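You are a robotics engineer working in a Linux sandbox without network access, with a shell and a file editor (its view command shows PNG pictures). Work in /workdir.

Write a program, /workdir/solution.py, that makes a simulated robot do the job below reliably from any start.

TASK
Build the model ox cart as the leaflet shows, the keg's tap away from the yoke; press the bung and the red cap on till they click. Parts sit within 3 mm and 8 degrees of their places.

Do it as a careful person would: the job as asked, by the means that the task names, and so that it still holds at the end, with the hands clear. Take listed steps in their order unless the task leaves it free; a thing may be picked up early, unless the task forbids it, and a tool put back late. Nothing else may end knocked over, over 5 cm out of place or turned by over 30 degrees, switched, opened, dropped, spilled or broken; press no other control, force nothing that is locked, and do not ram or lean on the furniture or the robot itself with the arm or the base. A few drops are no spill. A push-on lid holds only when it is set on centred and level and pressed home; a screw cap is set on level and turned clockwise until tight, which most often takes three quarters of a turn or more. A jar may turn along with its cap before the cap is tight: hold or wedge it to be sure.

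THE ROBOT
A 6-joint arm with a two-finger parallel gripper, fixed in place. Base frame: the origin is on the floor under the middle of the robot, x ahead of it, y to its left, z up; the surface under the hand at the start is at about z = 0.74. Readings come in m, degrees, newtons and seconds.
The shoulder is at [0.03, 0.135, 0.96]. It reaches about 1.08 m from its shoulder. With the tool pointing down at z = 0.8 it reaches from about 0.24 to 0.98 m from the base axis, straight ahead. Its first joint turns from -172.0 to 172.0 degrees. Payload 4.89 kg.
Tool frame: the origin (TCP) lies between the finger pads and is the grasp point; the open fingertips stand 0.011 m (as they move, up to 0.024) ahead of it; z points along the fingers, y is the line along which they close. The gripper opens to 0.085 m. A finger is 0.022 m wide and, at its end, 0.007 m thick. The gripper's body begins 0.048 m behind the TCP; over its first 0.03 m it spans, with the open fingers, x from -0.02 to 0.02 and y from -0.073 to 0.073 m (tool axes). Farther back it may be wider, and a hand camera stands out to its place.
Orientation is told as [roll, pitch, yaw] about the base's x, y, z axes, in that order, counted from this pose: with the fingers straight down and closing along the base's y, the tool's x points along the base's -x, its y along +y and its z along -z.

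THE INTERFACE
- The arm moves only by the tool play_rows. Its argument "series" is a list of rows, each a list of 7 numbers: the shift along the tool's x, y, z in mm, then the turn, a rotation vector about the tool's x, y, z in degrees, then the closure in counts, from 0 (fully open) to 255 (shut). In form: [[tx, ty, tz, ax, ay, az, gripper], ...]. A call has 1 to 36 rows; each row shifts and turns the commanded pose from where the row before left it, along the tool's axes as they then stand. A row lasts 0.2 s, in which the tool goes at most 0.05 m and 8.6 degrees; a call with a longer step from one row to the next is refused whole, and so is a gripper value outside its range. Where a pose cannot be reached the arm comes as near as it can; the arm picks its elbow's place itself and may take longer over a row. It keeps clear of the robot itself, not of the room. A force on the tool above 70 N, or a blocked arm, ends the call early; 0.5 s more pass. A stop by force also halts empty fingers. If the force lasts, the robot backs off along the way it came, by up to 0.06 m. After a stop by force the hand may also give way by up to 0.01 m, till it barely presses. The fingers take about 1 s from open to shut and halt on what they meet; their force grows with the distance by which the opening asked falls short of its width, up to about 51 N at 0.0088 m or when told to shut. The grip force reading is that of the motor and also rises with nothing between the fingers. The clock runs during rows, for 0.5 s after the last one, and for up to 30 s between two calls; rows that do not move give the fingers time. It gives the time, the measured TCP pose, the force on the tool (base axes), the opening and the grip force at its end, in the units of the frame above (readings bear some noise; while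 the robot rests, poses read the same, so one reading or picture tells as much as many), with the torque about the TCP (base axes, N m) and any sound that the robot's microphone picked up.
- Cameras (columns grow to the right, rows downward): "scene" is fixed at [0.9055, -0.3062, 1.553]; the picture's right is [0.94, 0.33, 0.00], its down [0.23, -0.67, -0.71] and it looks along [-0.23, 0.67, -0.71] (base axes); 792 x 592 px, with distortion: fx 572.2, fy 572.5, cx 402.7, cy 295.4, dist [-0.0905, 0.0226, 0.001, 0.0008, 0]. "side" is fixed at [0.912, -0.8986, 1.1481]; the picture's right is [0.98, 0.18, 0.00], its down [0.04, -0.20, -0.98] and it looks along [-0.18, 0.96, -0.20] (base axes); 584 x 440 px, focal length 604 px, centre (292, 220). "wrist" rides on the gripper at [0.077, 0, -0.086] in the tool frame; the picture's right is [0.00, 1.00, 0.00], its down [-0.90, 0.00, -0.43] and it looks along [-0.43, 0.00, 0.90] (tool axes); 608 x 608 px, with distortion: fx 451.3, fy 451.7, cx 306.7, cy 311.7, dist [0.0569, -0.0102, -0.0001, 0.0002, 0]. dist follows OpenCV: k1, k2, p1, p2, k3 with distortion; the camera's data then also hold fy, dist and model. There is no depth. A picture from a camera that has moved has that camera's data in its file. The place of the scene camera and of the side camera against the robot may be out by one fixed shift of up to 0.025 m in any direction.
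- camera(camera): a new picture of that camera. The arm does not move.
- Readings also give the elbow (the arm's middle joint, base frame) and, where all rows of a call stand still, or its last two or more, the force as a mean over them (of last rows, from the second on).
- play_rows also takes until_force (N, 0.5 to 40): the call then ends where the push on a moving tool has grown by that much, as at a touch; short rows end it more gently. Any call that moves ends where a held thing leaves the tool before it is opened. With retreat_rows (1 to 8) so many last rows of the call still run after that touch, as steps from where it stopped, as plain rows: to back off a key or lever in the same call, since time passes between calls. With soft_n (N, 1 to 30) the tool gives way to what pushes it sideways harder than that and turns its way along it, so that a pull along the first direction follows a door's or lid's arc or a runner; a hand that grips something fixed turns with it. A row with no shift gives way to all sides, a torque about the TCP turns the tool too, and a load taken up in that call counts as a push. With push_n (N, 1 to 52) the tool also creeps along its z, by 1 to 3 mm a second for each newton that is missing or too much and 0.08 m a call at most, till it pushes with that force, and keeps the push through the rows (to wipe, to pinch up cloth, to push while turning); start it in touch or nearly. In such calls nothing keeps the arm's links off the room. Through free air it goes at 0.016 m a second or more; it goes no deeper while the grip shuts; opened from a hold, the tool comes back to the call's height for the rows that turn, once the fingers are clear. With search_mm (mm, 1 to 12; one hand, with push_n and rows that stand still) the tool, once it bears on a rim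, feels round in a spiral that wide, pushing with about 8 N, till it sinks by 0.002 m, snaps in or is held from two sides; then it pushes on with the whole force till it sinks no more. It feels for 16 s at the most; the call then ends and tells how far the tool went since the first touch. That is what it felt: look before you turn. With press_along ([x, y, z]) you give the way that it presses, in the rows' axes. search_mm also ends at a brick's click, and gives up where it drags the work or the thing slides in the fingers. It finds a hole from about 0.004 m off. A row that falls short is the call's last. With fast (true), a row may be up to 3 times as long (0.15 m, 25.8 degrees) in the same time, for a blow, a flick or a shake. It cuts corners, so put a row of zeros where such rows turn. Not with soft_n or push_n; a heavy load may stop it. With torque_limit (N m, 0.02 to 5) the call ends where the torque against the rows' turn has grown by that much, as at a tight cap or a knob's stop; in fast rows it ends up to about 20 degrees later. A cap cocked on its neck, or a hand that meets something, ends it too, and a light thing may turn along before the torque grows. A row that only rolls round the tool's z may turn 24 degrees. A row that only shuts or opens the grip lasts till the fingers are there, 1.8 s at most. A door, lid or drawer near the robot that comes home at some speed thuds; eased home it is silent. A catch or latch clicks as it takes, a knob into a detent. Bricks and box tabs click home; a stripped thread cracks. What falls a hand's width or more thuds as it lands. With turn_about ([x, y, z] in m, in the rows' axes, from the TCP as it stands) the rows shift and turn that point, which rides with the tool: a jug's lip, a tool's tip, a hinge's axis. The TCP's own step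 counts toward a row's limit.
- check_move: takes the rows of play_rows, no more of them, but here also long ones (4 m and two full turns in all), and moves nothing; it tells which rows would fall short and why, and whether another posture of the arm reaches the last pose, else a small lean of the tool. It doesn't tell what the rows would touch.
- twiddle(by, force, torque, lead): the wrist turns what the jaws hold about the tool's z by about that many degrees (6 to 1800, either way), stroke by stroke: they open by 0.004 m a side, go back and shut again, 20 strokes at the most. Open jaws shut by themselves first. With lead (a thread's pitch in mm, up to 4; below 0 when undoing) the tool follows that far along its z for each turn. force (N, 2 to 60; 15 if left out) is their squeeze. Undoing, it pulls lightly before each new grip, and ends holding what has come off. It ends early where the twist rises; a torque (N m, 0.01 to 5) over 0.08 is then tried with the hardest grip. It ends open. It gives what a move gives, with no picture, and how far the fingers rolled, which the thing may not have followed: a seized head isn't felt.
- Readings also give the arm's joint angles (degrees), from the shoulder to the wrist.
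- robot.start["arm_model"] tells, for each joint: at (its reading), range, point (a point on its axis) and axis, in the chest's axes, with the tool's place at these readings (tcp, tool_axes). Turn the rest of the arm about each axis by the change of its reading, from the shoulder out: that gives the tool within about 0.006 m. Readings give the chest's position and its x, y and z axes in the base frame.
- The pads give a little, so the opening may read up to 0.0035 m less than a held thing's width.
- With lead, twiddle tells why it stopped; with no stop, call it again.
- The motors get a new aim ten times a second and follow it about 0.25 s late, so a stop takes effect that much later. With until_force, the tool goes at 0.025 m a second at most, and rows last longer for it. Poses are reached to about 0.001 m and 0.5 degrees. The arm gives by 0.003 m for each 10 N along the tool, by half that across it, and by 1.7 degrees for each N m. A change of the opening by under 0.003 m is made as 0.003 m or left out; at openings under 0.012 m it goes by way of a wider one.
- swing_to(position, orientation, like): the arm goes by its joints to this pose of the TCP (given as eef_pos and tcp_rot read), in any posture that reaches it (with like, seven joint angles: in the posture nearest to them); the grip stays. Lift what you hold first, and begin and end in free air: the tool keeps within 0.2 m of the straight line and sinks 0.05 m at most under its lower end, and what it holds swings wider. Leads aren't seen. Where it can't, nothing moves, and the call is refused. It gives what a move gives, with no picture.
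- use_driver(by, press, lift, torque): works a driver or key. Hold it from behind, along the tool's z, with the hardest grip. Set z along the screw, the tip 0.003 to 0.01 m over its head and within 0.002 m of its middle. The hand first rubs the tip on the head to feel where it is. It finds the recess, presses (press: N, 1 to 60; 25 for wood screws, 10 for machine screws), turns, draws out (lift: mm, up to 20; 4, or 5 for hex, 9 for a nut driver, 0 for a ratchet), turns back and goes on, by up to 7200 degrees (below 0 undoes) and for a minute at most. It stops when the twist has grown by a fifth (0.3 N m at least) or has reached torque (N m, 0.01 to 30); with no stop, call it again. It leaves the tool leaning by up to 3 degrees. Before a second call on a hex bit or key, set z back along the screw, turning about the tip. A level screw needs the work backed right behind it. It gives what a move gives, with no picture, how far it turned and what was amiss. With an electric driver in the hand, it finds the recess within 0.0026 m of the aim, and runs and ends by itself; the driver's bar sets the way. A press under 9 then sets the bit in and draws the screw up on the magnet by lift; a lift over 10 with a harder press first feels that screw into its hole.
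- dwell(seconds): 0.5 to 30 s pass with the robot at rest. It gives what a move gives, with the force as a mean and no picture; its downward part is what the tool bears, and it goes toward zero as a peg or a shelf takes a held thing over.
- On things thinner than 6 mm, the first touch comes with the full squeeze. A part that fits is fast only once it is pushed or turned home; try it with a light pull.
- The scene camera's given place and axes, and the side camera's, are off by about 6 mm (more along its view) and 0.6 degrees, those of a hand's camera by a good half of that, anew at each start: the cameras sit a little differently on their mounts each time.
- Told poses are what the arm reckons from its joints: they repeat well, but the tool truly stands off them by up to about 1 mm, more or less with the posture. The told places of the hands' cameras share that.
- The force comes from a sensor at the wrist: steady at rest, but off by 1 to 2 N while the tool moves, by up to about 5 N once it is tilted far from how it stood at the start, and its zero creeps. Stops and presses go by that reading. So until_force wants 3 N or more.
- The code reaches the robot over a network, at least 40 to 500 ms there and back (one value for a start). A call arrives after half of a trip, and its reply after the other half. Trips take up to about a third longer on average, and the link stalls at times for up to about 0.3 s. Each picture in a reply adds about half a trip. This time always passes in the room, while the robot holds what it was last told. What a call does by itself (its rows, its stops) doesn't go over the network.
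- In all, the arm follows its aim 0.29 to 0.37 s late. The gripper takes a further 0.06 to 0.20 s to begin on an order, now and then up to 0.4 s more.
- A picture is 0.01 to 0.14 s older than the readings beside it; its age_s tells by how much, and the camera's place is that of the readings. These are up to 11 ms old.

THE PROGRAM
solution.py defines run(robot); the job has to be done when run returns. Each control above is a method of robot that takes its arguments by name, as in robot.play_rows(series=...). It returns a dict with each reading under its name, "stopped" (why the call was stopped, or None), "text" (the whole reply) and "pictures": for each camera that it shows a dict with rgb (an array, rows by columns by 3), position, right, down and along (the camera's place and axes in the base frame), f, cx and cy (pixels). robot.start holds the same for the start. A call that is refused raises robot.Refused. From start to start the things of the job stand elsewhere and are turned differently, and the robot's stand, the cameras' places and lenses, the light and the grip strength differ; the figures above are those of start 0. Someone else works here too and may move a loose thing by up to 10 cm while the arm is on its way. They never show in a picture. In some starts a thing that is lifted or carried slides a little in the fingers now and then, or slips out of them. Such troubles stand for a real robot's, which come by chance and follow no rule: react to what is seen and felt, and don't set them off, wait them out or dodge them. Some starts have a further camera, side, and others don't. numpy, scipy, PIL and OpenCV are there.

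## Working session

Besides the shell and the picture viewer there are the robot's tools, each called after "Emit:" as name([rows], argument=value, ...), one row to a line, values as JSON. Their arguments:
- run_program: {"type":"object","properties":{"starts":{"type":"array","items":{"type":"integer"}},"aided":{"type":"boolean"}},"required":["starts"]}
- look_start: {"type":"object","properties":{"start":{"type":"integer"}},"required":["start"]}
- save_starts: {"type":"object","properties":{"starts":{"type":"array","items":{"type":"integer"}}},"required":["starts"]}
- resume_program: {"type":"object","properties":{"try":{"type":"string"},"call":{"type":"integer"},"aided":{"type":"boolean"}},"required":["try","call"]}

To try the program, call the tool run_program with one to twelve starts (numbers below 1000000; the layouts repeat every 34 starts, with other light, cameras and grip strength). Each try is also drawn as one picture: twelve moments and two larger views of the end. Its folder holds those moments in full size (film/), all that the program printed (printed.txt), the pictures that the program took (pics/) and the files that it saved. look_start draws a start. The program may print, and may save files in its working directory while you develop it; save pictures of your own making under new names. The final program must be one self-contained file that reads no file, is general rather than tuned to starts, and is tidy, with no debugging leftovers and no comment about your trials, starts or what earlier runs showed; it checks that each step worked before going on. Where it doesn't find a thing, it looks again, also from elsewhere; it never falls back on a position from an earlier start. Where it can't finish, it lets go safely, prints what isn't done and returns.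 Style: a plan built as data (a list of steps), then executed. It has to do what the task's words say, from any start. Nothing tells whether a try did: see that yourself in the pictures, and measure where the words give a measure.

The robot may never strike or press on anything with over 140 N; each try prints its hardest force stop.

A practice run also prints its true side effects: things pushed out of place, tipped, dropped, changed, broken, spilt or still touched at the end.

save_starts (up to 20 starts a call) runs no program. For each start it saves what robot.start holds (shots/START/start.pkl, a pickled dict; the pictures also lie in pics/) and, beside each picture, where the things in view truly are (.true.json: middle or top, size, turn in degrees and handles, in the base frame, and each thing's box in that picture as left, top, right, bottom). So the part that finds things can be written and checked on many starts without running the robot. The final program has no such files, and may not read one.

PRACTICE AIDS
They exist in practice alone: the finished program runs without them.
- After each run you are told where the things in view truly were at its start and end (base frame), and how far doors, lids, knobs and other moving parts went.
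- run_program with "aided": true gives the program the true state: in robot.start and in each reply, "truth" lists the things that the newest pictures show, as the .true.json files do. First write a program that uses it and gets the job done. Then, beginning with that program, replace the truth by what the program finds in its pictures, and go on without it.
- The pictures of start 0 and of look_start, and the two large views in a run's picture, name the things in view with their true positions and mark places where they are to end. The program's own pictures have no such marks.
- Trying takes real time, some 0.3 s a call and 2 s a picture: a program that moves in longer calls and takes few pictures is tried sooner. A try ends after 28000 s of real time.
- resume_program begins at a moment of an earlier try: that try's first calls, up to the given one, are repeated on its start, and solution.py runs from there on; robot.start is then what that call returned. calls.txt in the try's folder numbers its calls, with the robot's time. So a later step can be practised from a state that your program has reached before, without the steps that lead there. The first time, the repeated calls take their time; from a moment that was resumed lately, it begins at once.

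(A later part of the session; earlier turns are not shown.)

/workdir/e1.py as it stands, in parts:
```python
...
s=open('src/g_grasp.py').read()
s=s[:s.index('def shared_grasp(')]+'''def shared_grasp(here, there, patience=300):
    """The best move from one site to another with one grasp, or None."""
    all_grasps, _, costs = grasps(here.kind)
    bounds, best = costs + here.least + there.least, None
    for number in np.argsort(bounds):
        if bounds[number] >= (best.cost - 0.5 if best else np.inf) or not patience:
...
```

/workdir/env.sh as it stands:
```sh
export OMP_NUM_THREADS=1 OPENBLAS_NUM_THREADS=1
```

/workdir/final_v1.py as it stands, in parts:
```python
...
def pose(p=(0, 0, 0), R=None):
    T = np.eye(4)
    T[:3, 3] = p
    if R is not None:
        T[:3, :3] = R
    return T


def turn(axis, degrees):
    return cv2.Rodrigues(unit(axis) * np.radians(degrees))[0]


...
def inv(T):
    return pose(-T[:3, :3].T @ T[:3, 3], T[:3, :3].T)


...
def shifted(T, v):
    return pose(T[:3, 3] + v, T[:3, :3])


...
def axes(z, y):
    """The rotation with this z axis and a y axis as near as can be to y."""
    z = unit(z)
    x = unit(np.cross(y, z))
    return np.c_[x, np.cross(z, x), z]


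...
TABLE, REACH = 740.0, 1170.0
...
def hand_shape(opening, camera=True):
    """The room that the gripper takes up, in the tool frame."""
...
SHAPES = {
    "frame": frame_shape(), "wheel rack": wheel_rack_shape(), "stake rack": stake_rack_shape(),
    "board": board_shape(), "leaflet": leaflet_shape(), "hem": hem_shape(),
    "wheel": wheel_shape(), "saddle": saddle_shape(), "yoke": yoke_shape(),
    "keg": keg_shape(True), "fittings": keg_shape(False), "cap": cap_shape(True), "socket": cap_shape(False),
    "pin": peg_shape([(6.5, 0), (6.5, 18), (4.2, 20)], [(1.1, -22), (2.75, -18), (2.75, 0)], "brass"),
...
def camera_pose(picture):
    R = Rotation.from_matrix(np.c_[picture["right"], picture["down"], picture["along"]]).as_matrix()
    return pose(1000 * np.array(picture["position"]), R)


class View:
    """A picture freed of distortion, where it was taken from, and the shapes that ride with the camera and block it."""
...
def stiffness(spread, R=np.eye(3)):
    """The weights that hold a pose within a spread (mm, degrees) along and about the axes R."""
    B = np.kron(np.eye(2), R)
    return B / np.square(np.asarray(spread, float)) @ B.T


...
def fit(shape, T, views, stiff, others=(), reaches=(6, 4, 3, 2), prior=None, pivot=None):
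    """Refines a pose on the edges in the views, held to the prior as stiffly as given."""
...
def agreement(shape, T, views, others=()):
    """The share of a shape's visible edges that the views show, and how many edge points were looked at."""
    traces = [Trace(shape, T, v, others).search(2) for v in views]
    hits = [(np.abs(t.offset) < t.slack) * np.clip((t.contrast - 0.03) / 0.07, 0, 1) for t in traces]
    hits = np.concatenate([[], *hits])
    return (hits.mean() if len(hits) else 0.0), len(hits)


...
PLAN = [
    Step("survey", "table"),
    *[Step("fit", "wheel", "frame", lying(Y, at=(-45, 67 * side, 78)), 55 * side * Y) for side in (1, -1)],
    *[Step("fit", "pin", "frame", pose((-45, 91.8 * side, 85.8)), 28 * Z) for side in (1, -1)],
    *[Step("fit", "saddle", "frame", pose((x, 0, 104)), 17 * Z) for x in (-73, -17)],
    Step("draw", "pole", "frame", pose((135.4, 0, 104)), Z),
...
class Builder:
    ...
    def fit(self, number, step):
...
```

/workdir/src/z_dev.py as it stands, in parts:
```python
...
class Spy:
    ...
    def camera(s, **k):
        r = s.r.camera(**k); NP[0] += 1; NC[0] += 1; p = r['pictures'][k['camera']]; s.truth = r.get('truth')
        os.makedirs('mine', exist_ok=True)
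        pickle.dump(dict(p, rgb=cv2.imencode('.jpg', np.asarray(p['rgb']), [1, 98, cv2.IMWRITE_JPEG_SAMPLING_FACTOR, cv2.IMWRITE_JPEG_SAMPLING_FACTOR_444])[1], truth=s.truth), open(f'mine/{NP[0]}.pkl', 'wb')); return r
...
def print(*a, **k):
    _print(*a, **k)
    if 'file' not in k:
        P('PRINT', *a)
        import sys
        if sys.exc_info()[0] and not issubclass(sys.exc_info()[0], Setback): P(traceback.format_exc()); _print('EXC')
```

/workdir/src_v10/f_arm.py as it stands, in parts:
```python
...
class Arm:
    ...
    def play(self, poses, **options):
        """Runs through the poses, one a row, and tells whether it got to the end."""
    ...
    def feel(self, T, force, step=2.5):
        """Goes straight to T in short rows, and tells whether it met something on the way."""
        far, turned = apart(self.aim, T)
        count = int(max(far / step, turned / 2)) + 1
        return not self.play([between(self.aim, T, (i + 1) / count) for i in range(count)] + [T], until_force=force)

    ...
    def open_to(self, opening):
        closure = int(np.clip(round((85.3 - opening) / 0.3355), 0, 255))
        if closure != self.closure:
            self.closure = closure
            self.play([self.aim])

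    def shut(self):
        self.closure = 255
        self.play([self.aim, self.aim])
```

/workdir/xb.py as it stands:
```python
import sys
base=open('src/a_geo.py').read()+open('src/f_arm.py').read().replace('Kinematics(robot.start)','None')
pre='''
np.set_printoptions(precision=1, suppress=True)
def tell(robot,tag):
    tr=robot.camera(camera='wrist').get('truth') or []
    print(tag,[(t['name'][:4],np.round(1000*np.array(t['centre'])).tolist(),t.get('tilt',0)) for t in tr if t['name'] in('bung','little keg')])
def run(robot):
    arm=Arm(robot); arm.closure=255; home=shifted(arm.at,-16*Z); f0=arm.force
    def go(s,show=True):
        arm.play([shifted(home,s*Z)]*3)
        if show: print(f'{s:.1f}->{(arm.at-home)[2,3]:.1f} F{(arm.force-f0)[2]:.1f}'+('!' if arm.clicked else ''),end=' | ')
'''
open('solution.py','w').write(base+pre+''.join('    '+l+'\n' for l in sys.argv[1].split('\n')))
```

View /workdir/v/cs.png

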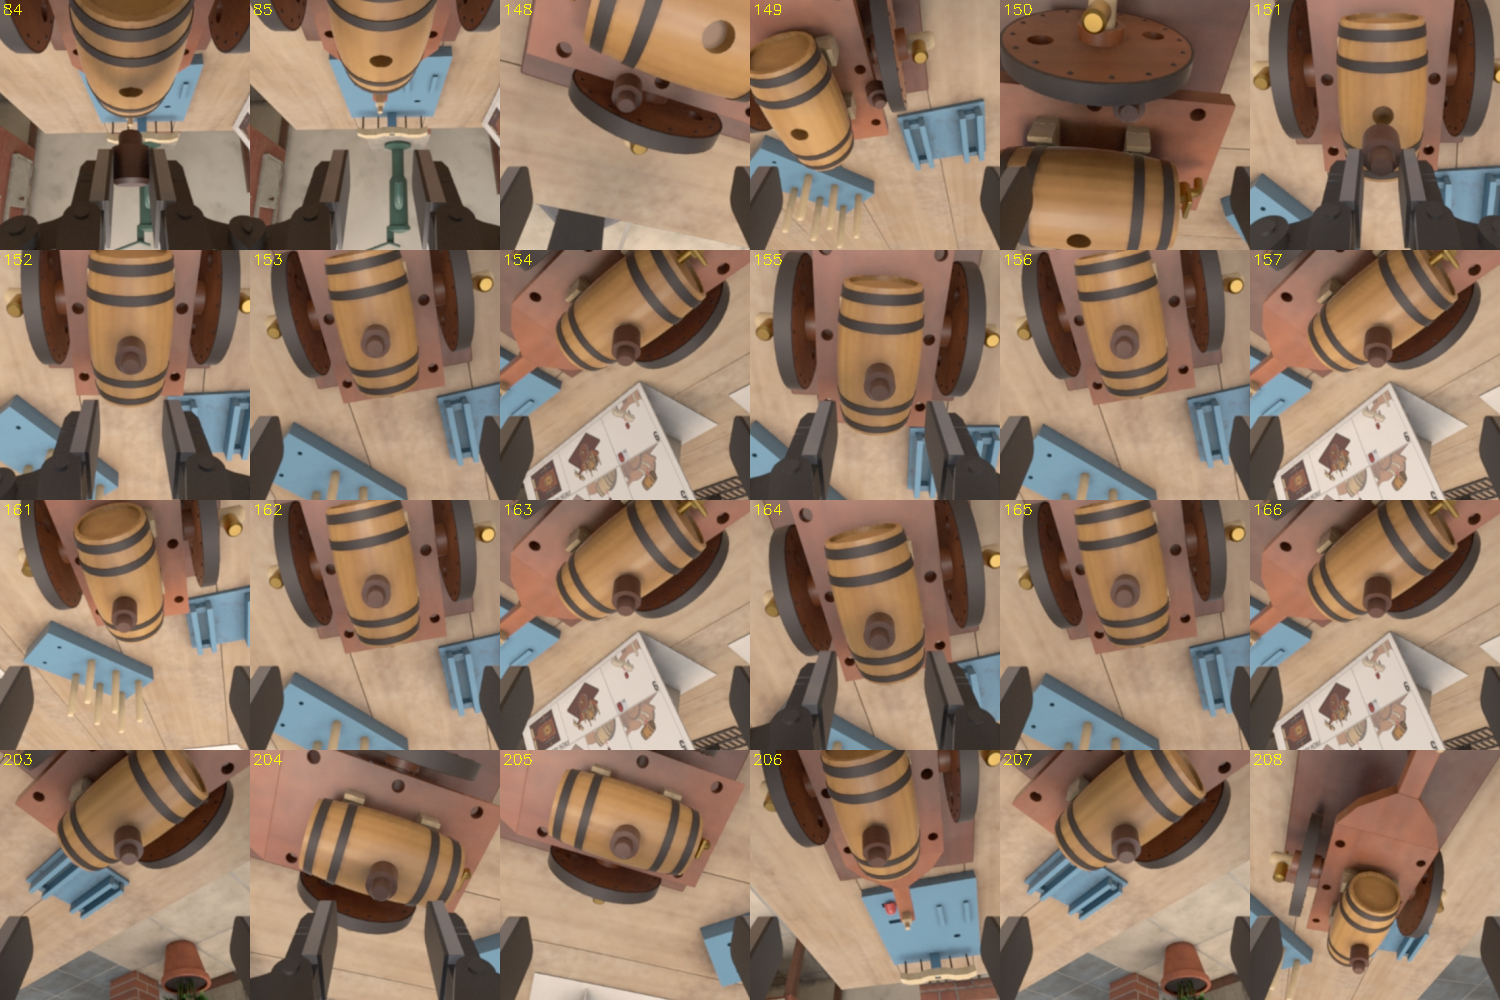

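```bash
cd /workdir && . ./env.sh && sed -n '299,313p' runs/036_start1011/calls.txt | tr '\n' ';'; echo; cat > fl.py <<'E'
import sys,glob,json
from final_v1 import *
from PIL import Image
def load(run,idx,F,bodies,opening=85):
    fs=sorted(glob.glob(f'runs/{run}/pics/*_wrist.json'),key=lambda f:int(f.split('/')[-1].split('_')[0])); out=[]
    for i in idx:
        f=fs[i]; p=json.load(open(f)); p['rgb']=np.array(Image.open(f[:-4]+'png').convert('RGB')); C=camera_pose(p)
        tool=C@inv(pose((77,0,-86),axes((-.43,0,.9),(-.9,0,-.43)))); w=View(p,C,tool,[(hand_shape(opening,False),tool)]); best=[]
        for d in [(0,0,0),(4,0,0),(-4,0,0),(0,4,0),(0,-4,0)]:
            G=fit(SHAPES['frame'],shifted(F,np.array(d,float)),[w],stiffness((5,5,5,.8,.8,.8)),bodies,(10,8,5,3,2,2),F); best.append((agreement(SHAPES['frame'],G,[w],bodies)[0],G))
        a,G=max(best,key=lambda b:b[0]); D=F@inv(G); w.T=D@w.T; w.blockers=[(hand_shape(opening,False),D@tool)]; out.append(w)
    return out
if __name__=='__main__':
    np.set_printoptions(precision=1,suppress=True)
    F=pose((577,522,TABLE),turn(Z,-48)); bodies=[(SHAPES[s.kind],F@s.place) for s in PLAN if s.action=='fit' and s.kind in('wheel','pin','saddle','keg')]
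    allb=bodies+[(SHAPES['frame'],F)]; B=SHAPES['bung']
    for idx,at in [((148,149),(-45,41,104)),((148,149),(-45,-41,104)),((153,154),(-45,0,168.5)),((162,163),(-45,0,168.5)),((205,206,207),(-45,0,168.5)),((153,),(-45,0,168.5)),((154,),(-45,0,168.5))]:
        V=load('036_start1011',idx,F,bodies); r=[]
        for name,T in [('up0',pose(at)),('up4',pose(at+4*Z)),('up8',pose(at+8*Z)),('flip',pose(at+17*Z,turn(X,180)))]:
            best=[]
            for d in [(0,0,0),(3,0,0),(-3,0,0),(0,3,0),(0,-3,0)]:
                U=fit(B,F@shifted(T,np.array(d,float)),V,stiffness((3,3,2,5,5,5)),allb); best.append((agreement(B,U,V,allb)[0],U))
            a,U=max(best,key=lambda b:b[0]); r.append(f'{name} {a:.2f} {(inv(F)@U)[:3,3]-T[:3,3]}')
        print(idx,' | '.join(r))
E
python fl.py
python xb.py 'a=arm.at; arm.play([arm.at]*3); f0=arm.force; print(a[:3,2],f0)
tell(robot,"held")
for k in range(7):
    arm.play([shifted(arm.aim,-0.9*Z)]*3); print(k,(arm.at-a)[:3,3],arm.force-f0,round(arm.opening,1))
    if k%2==0: tell(robot,"  ")
arm.open_to(29); tell(robot,"open")'
```

```text
299 700.4 s camera;300 701.7 s play_rows;301 702.8 s play_rows;302 704.3 s play_rows;303 705.6 s play_rows;304 706.9 s play_rows;305 708.2 s play_rows;306 709.5 s play_rows;307 710.8 s play_rows;308 712.1 s play_rows;309 713.4 s play_rows;310 714.7 s play_rows;311 716.0 s play_rows;312 718.7 s play_rows;313 718.8 s camera;
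(148, 149) up0 0.27 [ 3.5 -2.7  0.4] | up4 0.24 [ 3.5 -2.  -0.3] | up8 0.33 [ 2.  -4.1 -1. ] | flip 0.22 [ 0.7 -0.6 -2.1]
(148, 149) up0 0.35 [-1.9  0.  -1. ] | up4 0.36 [-4.1 -0.9 -1.8] | up8 0.34 [-3.9 -1.  -4.5] | flip 0.25 [-2.7 -0.8 -0.8]
(153, 154) up0 0.89 [-1.5 -0.3  2.1] | up4 0.90 [-1.5 -0.2 -1.8] | up8 0.74 [-1.3 -0.3 -4.8] | flip 0.88 [-0.3 -0.1  0.1]
(162, 163) up0 0.90 [-1.4  0.7  2.2] | up4 0.90 [-1.4  0.7 -1.8] | up8 0.89 [-1.4  0.7 -5.8] | flip 0.88 [-0.2  0.9  0.1]
(205, 206, 207) up0 0.87 [-1.1  0.8  1.8] | up4 0.87 [-1.1  0.8 -2.1] | up8 0.71 [-1.   0.7 -4.9] | flip 0.88 [ 0.3  1.3 -0.3]
(153,) up0 1.00 [-1.8 -0.2  1. ] | up4 1.00 [-1.3 -0.3 -1.3] | up8 1.00 [-1.  -0.4 -3.9] | flip 0.82 [-0.2 -0.1  0.4]
(154,) up0 0.81 [-1.1  0.2  1.7] | up4 0.80 [-1.5 -0.3 -1.3] | up8 0.76 [-2.3 -1.3 -3. ] | flip 0.95 [-0.6 -0.2  0.5]
```

Emit:
resume_program(try="036_start1011", call=303, aided=true)

```text
start 1011: the program ran to its end; ended at 718 s after 15 calls; force stops 0; side effects: none; picture: runs/038_start1011/film.png
truly, at the start (base frame, m): cart frame middle [0.577, 0.522, 0.803], turned -48.0 degrees; cart wheel middle [0.296, 0.608, 0.805], turned -45.0 degrees; linchpin middle [0.418, 0.433, 0.746], turned -162.0 degrees; cart wheel middle [0.349, 0.662, 0.805], turned -45.0 degrees; linchpin middle [0.591, 0.707, 0.746], turned 31.0 degrees; stake middle [0.376, 0.87, 0.799], turned -8.0 degrees; stake middle [0.426, 0.864, 0.799], turned -8.0 degrees; stake middle [0.475, 0.857, 0.799], turned -8.0 degrees; stake middle [0.369, 0.821, 0.799], turned -8.0 degrees; stake middle [0.419, 0.814, 0.799], turned -8.0 degrees; stake middle [0.469, 0.808, 0.799], turned -8.0 degrees; keg saddle middle [0.877, 0.414, 0.756],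 turned 74.0 degrees; keg saddle middle [0.64, 0.209, 0.756], turned 143.0 degrees; little keg middle [0.798, 0.376, 0.787], turned -45.0 degrees; yoke middle [0.866, 0.237, 0.788], turned -45.0 degrees; bung middle [0.616, 0.272, 0.749], turned -59.0 degrees
truly, at the end (base frame, m): cart frame middle [0.577, 0.522, 0.803], turned -48.0 degrees; cart wheel middle [0.497, 0.511, 0.817], turned -48.0 degrees; linchpin middle [0.479, 0.494, 0.825], turned 163.0 degrees; cart wheel middle [0.597, 0.6, 0.817], turned -48.0 degrees; linchpin middle [0.615, 0.616, 0.825], turned 121.0 degrees; stake middle [0.376, 0.87, 0.799], turned -8.0 degrees; stake middle [0.426, 0.864, 0.799], turned -8.0 degrees; stake middle [0.475, 0.857, 0.799], turned -8.0 degrees; stake middle [0.369, 0.821, 0.799], turned -8.0 degrees; stake middle [0.419, 0.814, 0.799], turned -8.0 degrees; stake middle [0.469, 0.808, 0.799], turned -8.0 degrees; keg saddle middle [0.528, 0.577, 0.849], turned -48.0 degrees; keg saddle middle [0.566, 0.534, 0.849], turned 132.0 degrees; little keg middle [0.539, 0.565, 0.88], turned -48.0 degrees; yoke middle [0.866, 0.237, 0.788], turned -45.0 degrees; bung middle [0.546, 0.557, 0.922], turned 141.0 degrees
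[ 0.5 -0.5 -0.7] [ 0.2  0.4 -1. ]
held [('litt', [538.0, 564.0, 880.0], 0), ('bung', [546.0, 557.0, 926.0], 2)]
0 [ 0.  -0.2 -1. ] [-0.1  0.3  0. ] 18.0
   [('litt', [538.0, 564.0, 880.0], 0), ('bung', [546.0, 557.0, 925.0], 2)]
1 [ 0.1 -0.4 -1.9] [-0.1  0.1  0.1] 18.0
2 [ 0.   0.  -2.9] [ 0.1  0.1 -0.1] 18.0
   [('litt', [538.0, 564.0, 880.0], 0), ('bung', [546.0, 557.0, 923.0], 2)]
3 [ 0.   0.  -2.9] [-0.1  0.1 -0.2] 18.0
4 [ 0.1 -0.1 -4. ] [ 0.   0.  -0.1] 18.0
   [('litt', [538.0, 564.0, 880.0], 0), ('bung', [546.0, 557.0, 922.0], 2)]
5 [ 0.2 -0.2 -5. ] [ 0.2 -0.1  0. ] 18.0
6 [ 0.2 -0.3 -5.3] [ 0.6 -0.4  2.6] 18.0
   [('litt', [539.0, 565.0, 880.0], 0), ('bung', [546.0, 557.0, 921.0], 3)]
open [('litt', [539.0, 565.0, 880.0], 0), ('bung', [546.0, 557.0, 922.0], 4)]
```

```bash
cd /workdir && . ./env.sh && cat rv.py | head -40; python xb.py 'tell(robot,"now"); print(arm.opening,arm.force)'
```

```text
from fake import *
def getrun(r): return sorted(glob.glob(f'/workdir/runs/{int(str(r).split("_")[0]):03d}_start{str(r).split("_")[1] if "_" in str(r) else "*"}'))[0]
def pic(run,n):
    p=pickle.load(open(f'{run}/mine/{n}.pkl','rb')); p['rgb']=cv2.imdecode(p['rgb'],1); return p
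def events(run): return pickle.load(open(f'{run}/ev.pkl','rb'))
def restore(run,e,table=True):
    b=Builder(Fake(0)); sc=b.scene; sc.mount,sc.told=e['mount'],e['told']; sc.arm.opening=e['opening']
    sc.things=[Thing(k,T) for k,T,h in e['things']]
    for t,(k,T,h) in zip(sc.things,e['things']): t.host=sc.things[h] if h is not None else None
    sc.held=sc.things[e['held']] if e['held'] is not None else None; sc.in_hand=e['in_hand']
    b.done={n:sc.things[i] for n,i in e['fitted'].items()}
    if os.path.exists(f'{run}/pal.pkl'): sc.palette=pickle.load(open(f'{run}/pal.pkl','rb')).astype('f4')
    if table: sc.within_table=lambda p: table_of(run)(p)
    return b,sc
@functools.cache
def table_of(run):
    f=f'{run}/table.npy'; g=np.c_[np.mgrid[-150:1250:2.5,-250:1150:2.5].reshape(2,-1).T+1,np.zeros(560*560)]
    if not os.path.exists(f):
        e=[e for e in events(run) if e['tag']=='survey'][0]; b,sc=restore(run,e,False)
        np.save(f,table_map([sc.view(pic(run,i)) for i in range(1,e['pic']+1)],sc.bodies(),sc.palette)(g).reshape(560,560).astype('f2'))
    w=np.load(f).astype('f4'); return lambda p: w[tuple(np.int32((p[...,:2]-(-150,-250))/2.5).clip(0,559).T)]
def overlay(sc,v,s=1.5,extra=(),box=None):
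    im=cv2.resize((v.image[:,:,::-1]//32).astype("u1"),None,fx=s,fy=s,interpolation=cv2.INTER_CUBIC)
    B=sc.bodies()+([(sc.held.shape,v.tool@sc.in_hand)] if sc.held else [])+list(extra)
    for i,(S,T) in enumerate(B+[(pads_shape(round(sc.arm.opening,1)),v.tool)]):
        bl=v.blockers
        if i==len(B): v.blockers=[]
        t=Trace(S,T,v,B[:i]+B[i+1:],count=500).search(2); v.blockers=bl
        for u,o,c in zip(t.uv,t.offset,t.contrast):
            p=(u+.5)*s-.5; cv2.circle(im,(int(p[0]*16),int(p[1]*16)),11,(0,255,0) if abs(o)<1 and c>.05 else (255,0,255),-1,cv2.LINE_AA,4)
    if box: im=im[int(box[1]*s):int(box[3]*s),int(box[0]*s):int(box[2]*s)]
    return im
if __name__=='__main__':
    run=getrun(sys.argv[1]); E=events(run); ims=[]; s=float(os.environ.get('S',1.2)); box=eval(os.environ.get('BOX','None'))
    for n in map(int,sys.argv[2:]):
        m=min([e['pic'] for e in E if e['pic']>=n] or [E[-1]['pic']]); e=[e for e in E if e['pic']==m][-1]
        b,sc=restore(run,e); v=sc.view(pic(run,n))
        ims.append(overlay(sc,v,s,[(SHAPES[e['kind']],e['T'])] if e['tag']=='spot' and e['T'] is not None else [],box) if not os.environ.get('RAW') else cv2.resize((v.image[:,:,::-1]//32).astype("u1"),None,fx=s,fy=s))
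    sheet(ims,'v/a.png',int(os.environ.get('C',2 if len(ims) in (2,4) else 3)),1,sys.argv[2:])
```

Emit:
resume_program(try="036_start1011", call=311, aided=true)

```text
start 1011: the program ran to its end; ended at 716 s after 1 calls; force stops 0; side effects: ox bung is still touched; picture: runs/039_start1011/film.png
truly, at the start (base frame, m): cart frame middle [0.577, 0.522, 0.803], turned -48.0 degrees; cart wheel middle [0.296, 0.608, 0.805], turned -45.0 degrees; linchpin middle [0.418, 0.433, 0.746], turned -162.0 degrees; cart wheel middle [0.349, 0.662, 0.805], turned -45.0 degrees; linchpin middle [0.591, 0.707, 0.746], turned 31.0 degrees; stake middle [0.376, 0.87, 0.799], turned -8.0 degrees; stake middle [0.426, 0.864, 0.799], turned -8.0 degrees; stake middle [0.475, 0.857, 0.799], turned -8.0 degrees; stake middle [0.369, 0.821, 0.799], turned -8.0 degrees; stake middle [0.419, 0.814, 0.799], turned -8.0 degrees; stake middle [0.469, 0.808, 0.799], turned -8.0 degrees; keg saddle middle [0.877, 0.414, 0.756], turned 74.0 degrees; keg saddle middle [0.64, 0.209, 0.756], turned 143.0 degrees; little keg middle [0.798, 0.376, 0.787], turned -45.0 degrees; yoke middle [0.866, 0.237, 0.788], turned -45.0 degrees; bung middle [0.616, 0.272, 0.749], turned -59.0 degrees
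truly, at the end (base frame, m): cart frame middle [0.577, 0.522, 0.803], turned -48.0 degrees; cart wheel middle [0.497, 0.511, 0.817], turned -48.0 degrees; linchpin middle [0.479, 0.494, 0.825], turned 163.0 degrees; cart wheel middle [0.597, 0.6, 0.817], turned -48.0 degrees; linchpin middle [0.615, 0.616, 0.825], turned 121.0 degrees; stake middle [0.376, 0.87, 0.799], turned -8.0 degrees; stake middle [0.426, 0.864, 0.799], turned -8.0 degrees; stake middle [0.475, 0.857, 0.799], turned -8.0 degrees; stake middle [0.369, 0.821, 0.799], turned -8.0 degrees; stake middle [0.419, 0.814, 0.799], turned -8.0 degrees; stake middle [0.469, 0.808, 0.799], turned -8.0 degrees; keg saddle middle [0.528, 0.577, 0.849], turned -48.0 degrees; keg saddle middle [0.566, 0.534, 0.849], turned 132.0 degrees; little keg middle [0.539, 0.565, 0.88], turned -48.0 degrees; yoke middle [0.866, 0.237, 0.788], turned -45.0 degrees; bung middle [0.53, 0.563, 0.918], turned 49.0 degrees
now [('litt', [539.0, 565.0, 880.0], 0), ('bung', [535.0, 564.0, 918.0], 81)]
29.1 [ 0.3  0.9 -1.2]
```

```bash
cd /workdir && . ./env.sh && cat > xr.py <<'E'
import subprocess,sys
back=sys.argv[1]
subprocess.run(['python','xb.py',f'''free=np.array([0.2,0.4,-1.0]); top=None
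def bung():
    t=[t for t in robot.camera(camera="wrist")["truth"] if t["name"]=="bung"]
    return (round(1000*t[0]["centre"][2]),t[0].get("tilt",0)) if t else None
for n,back in enumerate({back}):
    f=(arm.force-free)[2]
    if back: arm.play([shifted(arm.aim,back*Z)]*3)
    g=(arm.force-free)[2]; arm.open_to(29); arm.play([arm.aim]*2); b=bung(); print(f"b{{back}} F{{f:.1f}}>{{g:.1f}} {{b}}",end=" | ")
    if not b or b[1]>25: break
    arm.shut(); arm.feel(shifted(arm.aim,(3+0.37*n%1)*Z),20,2); arm.play([arm.aim]*3); free=arm.force
    for _ in range(9):
        arm.play([shifted(arm.aim,-0.9*Z)]*3)
        if (arm.force-free)[2]>1.7: break'''])
E
python xr.py "[0.9]*8+[1.5]*6+[0.5]*6+[0]*12"
```

```text
(no output)
```

Emit:
resume_program(try="036_start1011", call=310, aided=true)

```text
start 1011: the program ran to its end; ended at 826 s after 92 calls; force stops 0; side effects: none; picture: runs/040_start1011/film.png
truly, at the start (base frame, m): cart frame middle [0.577, 0.522, 0.803], turned -48.0 degrees; cart wheel middle [0.296, 0.608, 0.805], turned -45.0 degrees; linchpin middle [0.418, 0.433, 0.746], turned -162.0 degrees; cart wheel middle [0.349, 0.662, 0.805], turned -45.0 degrees; linchpin middle [0.591, 0.707, 0.746], turned 31.0 degrees; stake middle [0.376, 0.87, 0.799], turned -8.0 degrees; stake middle [0.426, 0.864, 0.799], turned -8.0 degrees; stake middle [0.475, 0.857, 0.799], turned -8.0 degrees; stake middle [0.369, 0.821, 0.799], turned -8.0 degrees; stake middle [0.419, 0.814, 0.799], turned -8.0 degrees; stake middle [0.469, 0.808, 0.799], turned -8.0 degrees; keg saddle middle [0.877, 0.414, 0.756], turned 74.0 degrees; keg saddle middle [0.64, 0.209, 0.756], turned 143.0 degrees; little keg middle [0.798, 0.376, 0.787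], turned -45.0 degrees; yoke middle [0.866, 0.237, 0.788], turned -45.0 degrees; bung middle [0.616, 0.272, 0.749], turned -59.0 degrees
truly, at the end (base frame, m): cart frame middle [0.577, 0.522, 0.803], turned -48.0 degrees; cart wheel middle [0.497, 0.511, 0.817], turned -48.0 degrees; linchpin middle [0.479, 0.494, 0.825], turned 163.0 degrees; cart wheel middle [0.597, 0.6, 0.817], turned -48.0 degrees; linchpin middle [0.615, 0.616, 0.825], turned 121.0 degrees; stake middle [0.376, 0.87, 0.799], turned -8.0 degrees; stake middle [0.426, 0.864, 0.799], turned -8.0 degrees; stake middle [0.475, 0.857, 0.799], turned -8.0 degrees; stake middle [0.369, 0.821, 0.799], turned -8.0 degrees; stake middle [0.419, 0.814, 0.799], turned -8.0 degrees; stake middle [0.469, 0.808, 0.799], turned -8.0 degrees; keg saddle middle [0.528, 0.577, 0.849], turned -48.0 degrees; keg saddle middle [0.565, 0.534, 0.849], turned 132.0 degrees; little keg middle [0.538, 0.565, 0.88], turned -48.0 degrees; yoke middle [0.866, 0.237, 0.788], turned -45.0 degrees; bung middle [0.533, 0.57, 0.918], turned -138.0 degrees
b0.9 F2.4>0.7 (922, 4) | b0.9 F2.3>1.1 (922, 4) | b0.9 F2.8>1.5 (922, 4) | b0.9 F2.8>0.9 (922, 4) | b0.9 F2.5>1.0 (922, 4) | b0.9 F2.4>1.2 (922, 5) | b0.9 F2.2>1.0 (922, 5) | b0.9 F2.9>2.8 (918, 90) |
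```

```bash
cd /workdir && . ./env.sh && cat > xr.py <<'E'
import subprocess,sys
subprocess.run(['python','xb.py',f'''free=np.array([0.2,0.4,-1.0])
def bung():
    t=[t for t in robot.camera(camera="wrist")["truth"] if t["name"]=="bung"]
    return (round(1000*t[0]["centre"][2])-900,t[0].get("tilt",0)) if t else None
for n in range(36):
    f=(arm.force-free)[2]; k=0
    while (arm.force-free)[2]>1.2 and k<5: arm.play([shifted(arm.aim,0.6*Z)]*3); k+=1
    g=(arm.force-free)[2]; arm.open_to(29); arm.play([arm.aim]*2); b=bung(); print(f"{{f:.1f}}>{{g:.1f}}:{{b and b[1]}}",end=" ")
    if not b or b[1]>25: break
    arm.shut(); arm.feel(shifted(arm.aim,(3+0.37*n%1)*Z),20,2); arm.play([arm.aim]*3); free=arm.force
    for _ in range(9):
        arm.play([shifted(arm.aim,-0.9*Z)]*3)
        if (arm.force-free)[2]>1.7: break'''])
E
python xr.py
```

```text
(no output)
```

Emit:
resume_program(try="036_start1011", call=310, aided=true)

```text
start 1011: the program ran to its end; ended at 830 s after 95 calls; force stops 0; side effects: none; picture: runs/041_start1011/film.png
truly, at the start (base frame, m): cart frame middle [0.577, 0.522, 0.803], turned -48.0 degrees; cart wheel middle [0.296, 0.608, 0.805], turned -45.0 degrees; linchpin middle [0.418, 0.433, 0.746], turned -162.0 degrees; cart wheel middle [0.349, 0.662, 0.805], turned -45.0 degrees; linchpin middle [0.591, 0.707, 0.746], turned 31.0 degrees; stake middle [0.376, 0.87, 0.799], turned -8.0 degrees; stake middle [0.426, 0.864, 0.799], turned -8.0 degrees; stake middle [0.475, 0.857, 0.799], turned -8.0 degrees; stake middle [0.369, 0.821, 0.799], turned -8.0 degrees; stake middle [0.419, 0.814, 0.799], turned -8.0 degrees; stake middle [0.469, 0.808, 0.799], turned -8.0 degrees; keg saddle middle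 [0.877, 0.414, 0.756], turned 74.0 degrees; keg saddle middle [0.64, 0.209, 0.756], turned 143.0 degrees; little keg middle [0.798, 0.376, 0.787], turned -45.0 degrees; yoke middle [0.866, 0.237, 0.788], turned -45.0 degrees; bung middle [0.616, 0.272, 0.749], turned -59.0 degrees
truly, at the end (base frame, m): cart frame middle [0.577, 0.522, 0.803], turned -48.0 degrees; cart wheel middle [0.497, 0.511, 0.817], turned -48.0 degrees; linchpin middle [0.479, 0.494, 0.825], turned 163.0 degrees; cart wheel middle [0.597, 0.6, 0.817], turned -48.0 degrees; linchpin middle [0.614, 0.616, 0.825], turned 121.0 degrees; stake middle [0.376, 0.87, 0.799], turned -8.0 degrees; stake middle [0.426, 0.864, 0.799], turned -8.0 degrees; stake middle [0.475, 0.857, 0.799], turned -8.0 degrees; stake middle [0.369, 0.821, 0.799], turned -8.0 degrees; stake middle [0.419, 0.814, 0.799], turned -8.0 degrees; stake middle [0.469, 0.808, 0.799], turned -8.0 degrees; keg saddle middle [0.528, 0.577, 0.849], turned -48.0 degrees; keg saddle middle [0.566, 0.534, 0.849], turned 131.0 degrees; little keg middle [0.539, 0.566, 0.88], turned -49.0 degrees; yoke middle [0.866, 0.237, 0.788], turned -45.0 degrees; bung middle [0.539, 0.568, 0.918], turned -139.0 degrees
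2.4>0.5:4 2.9>0.5:4 2.0>0.6:4 2.3>1.0:4 2.0>0.7:5 1.8>0.6:5 2.2>1.0:5 2.1>0.5:90
```

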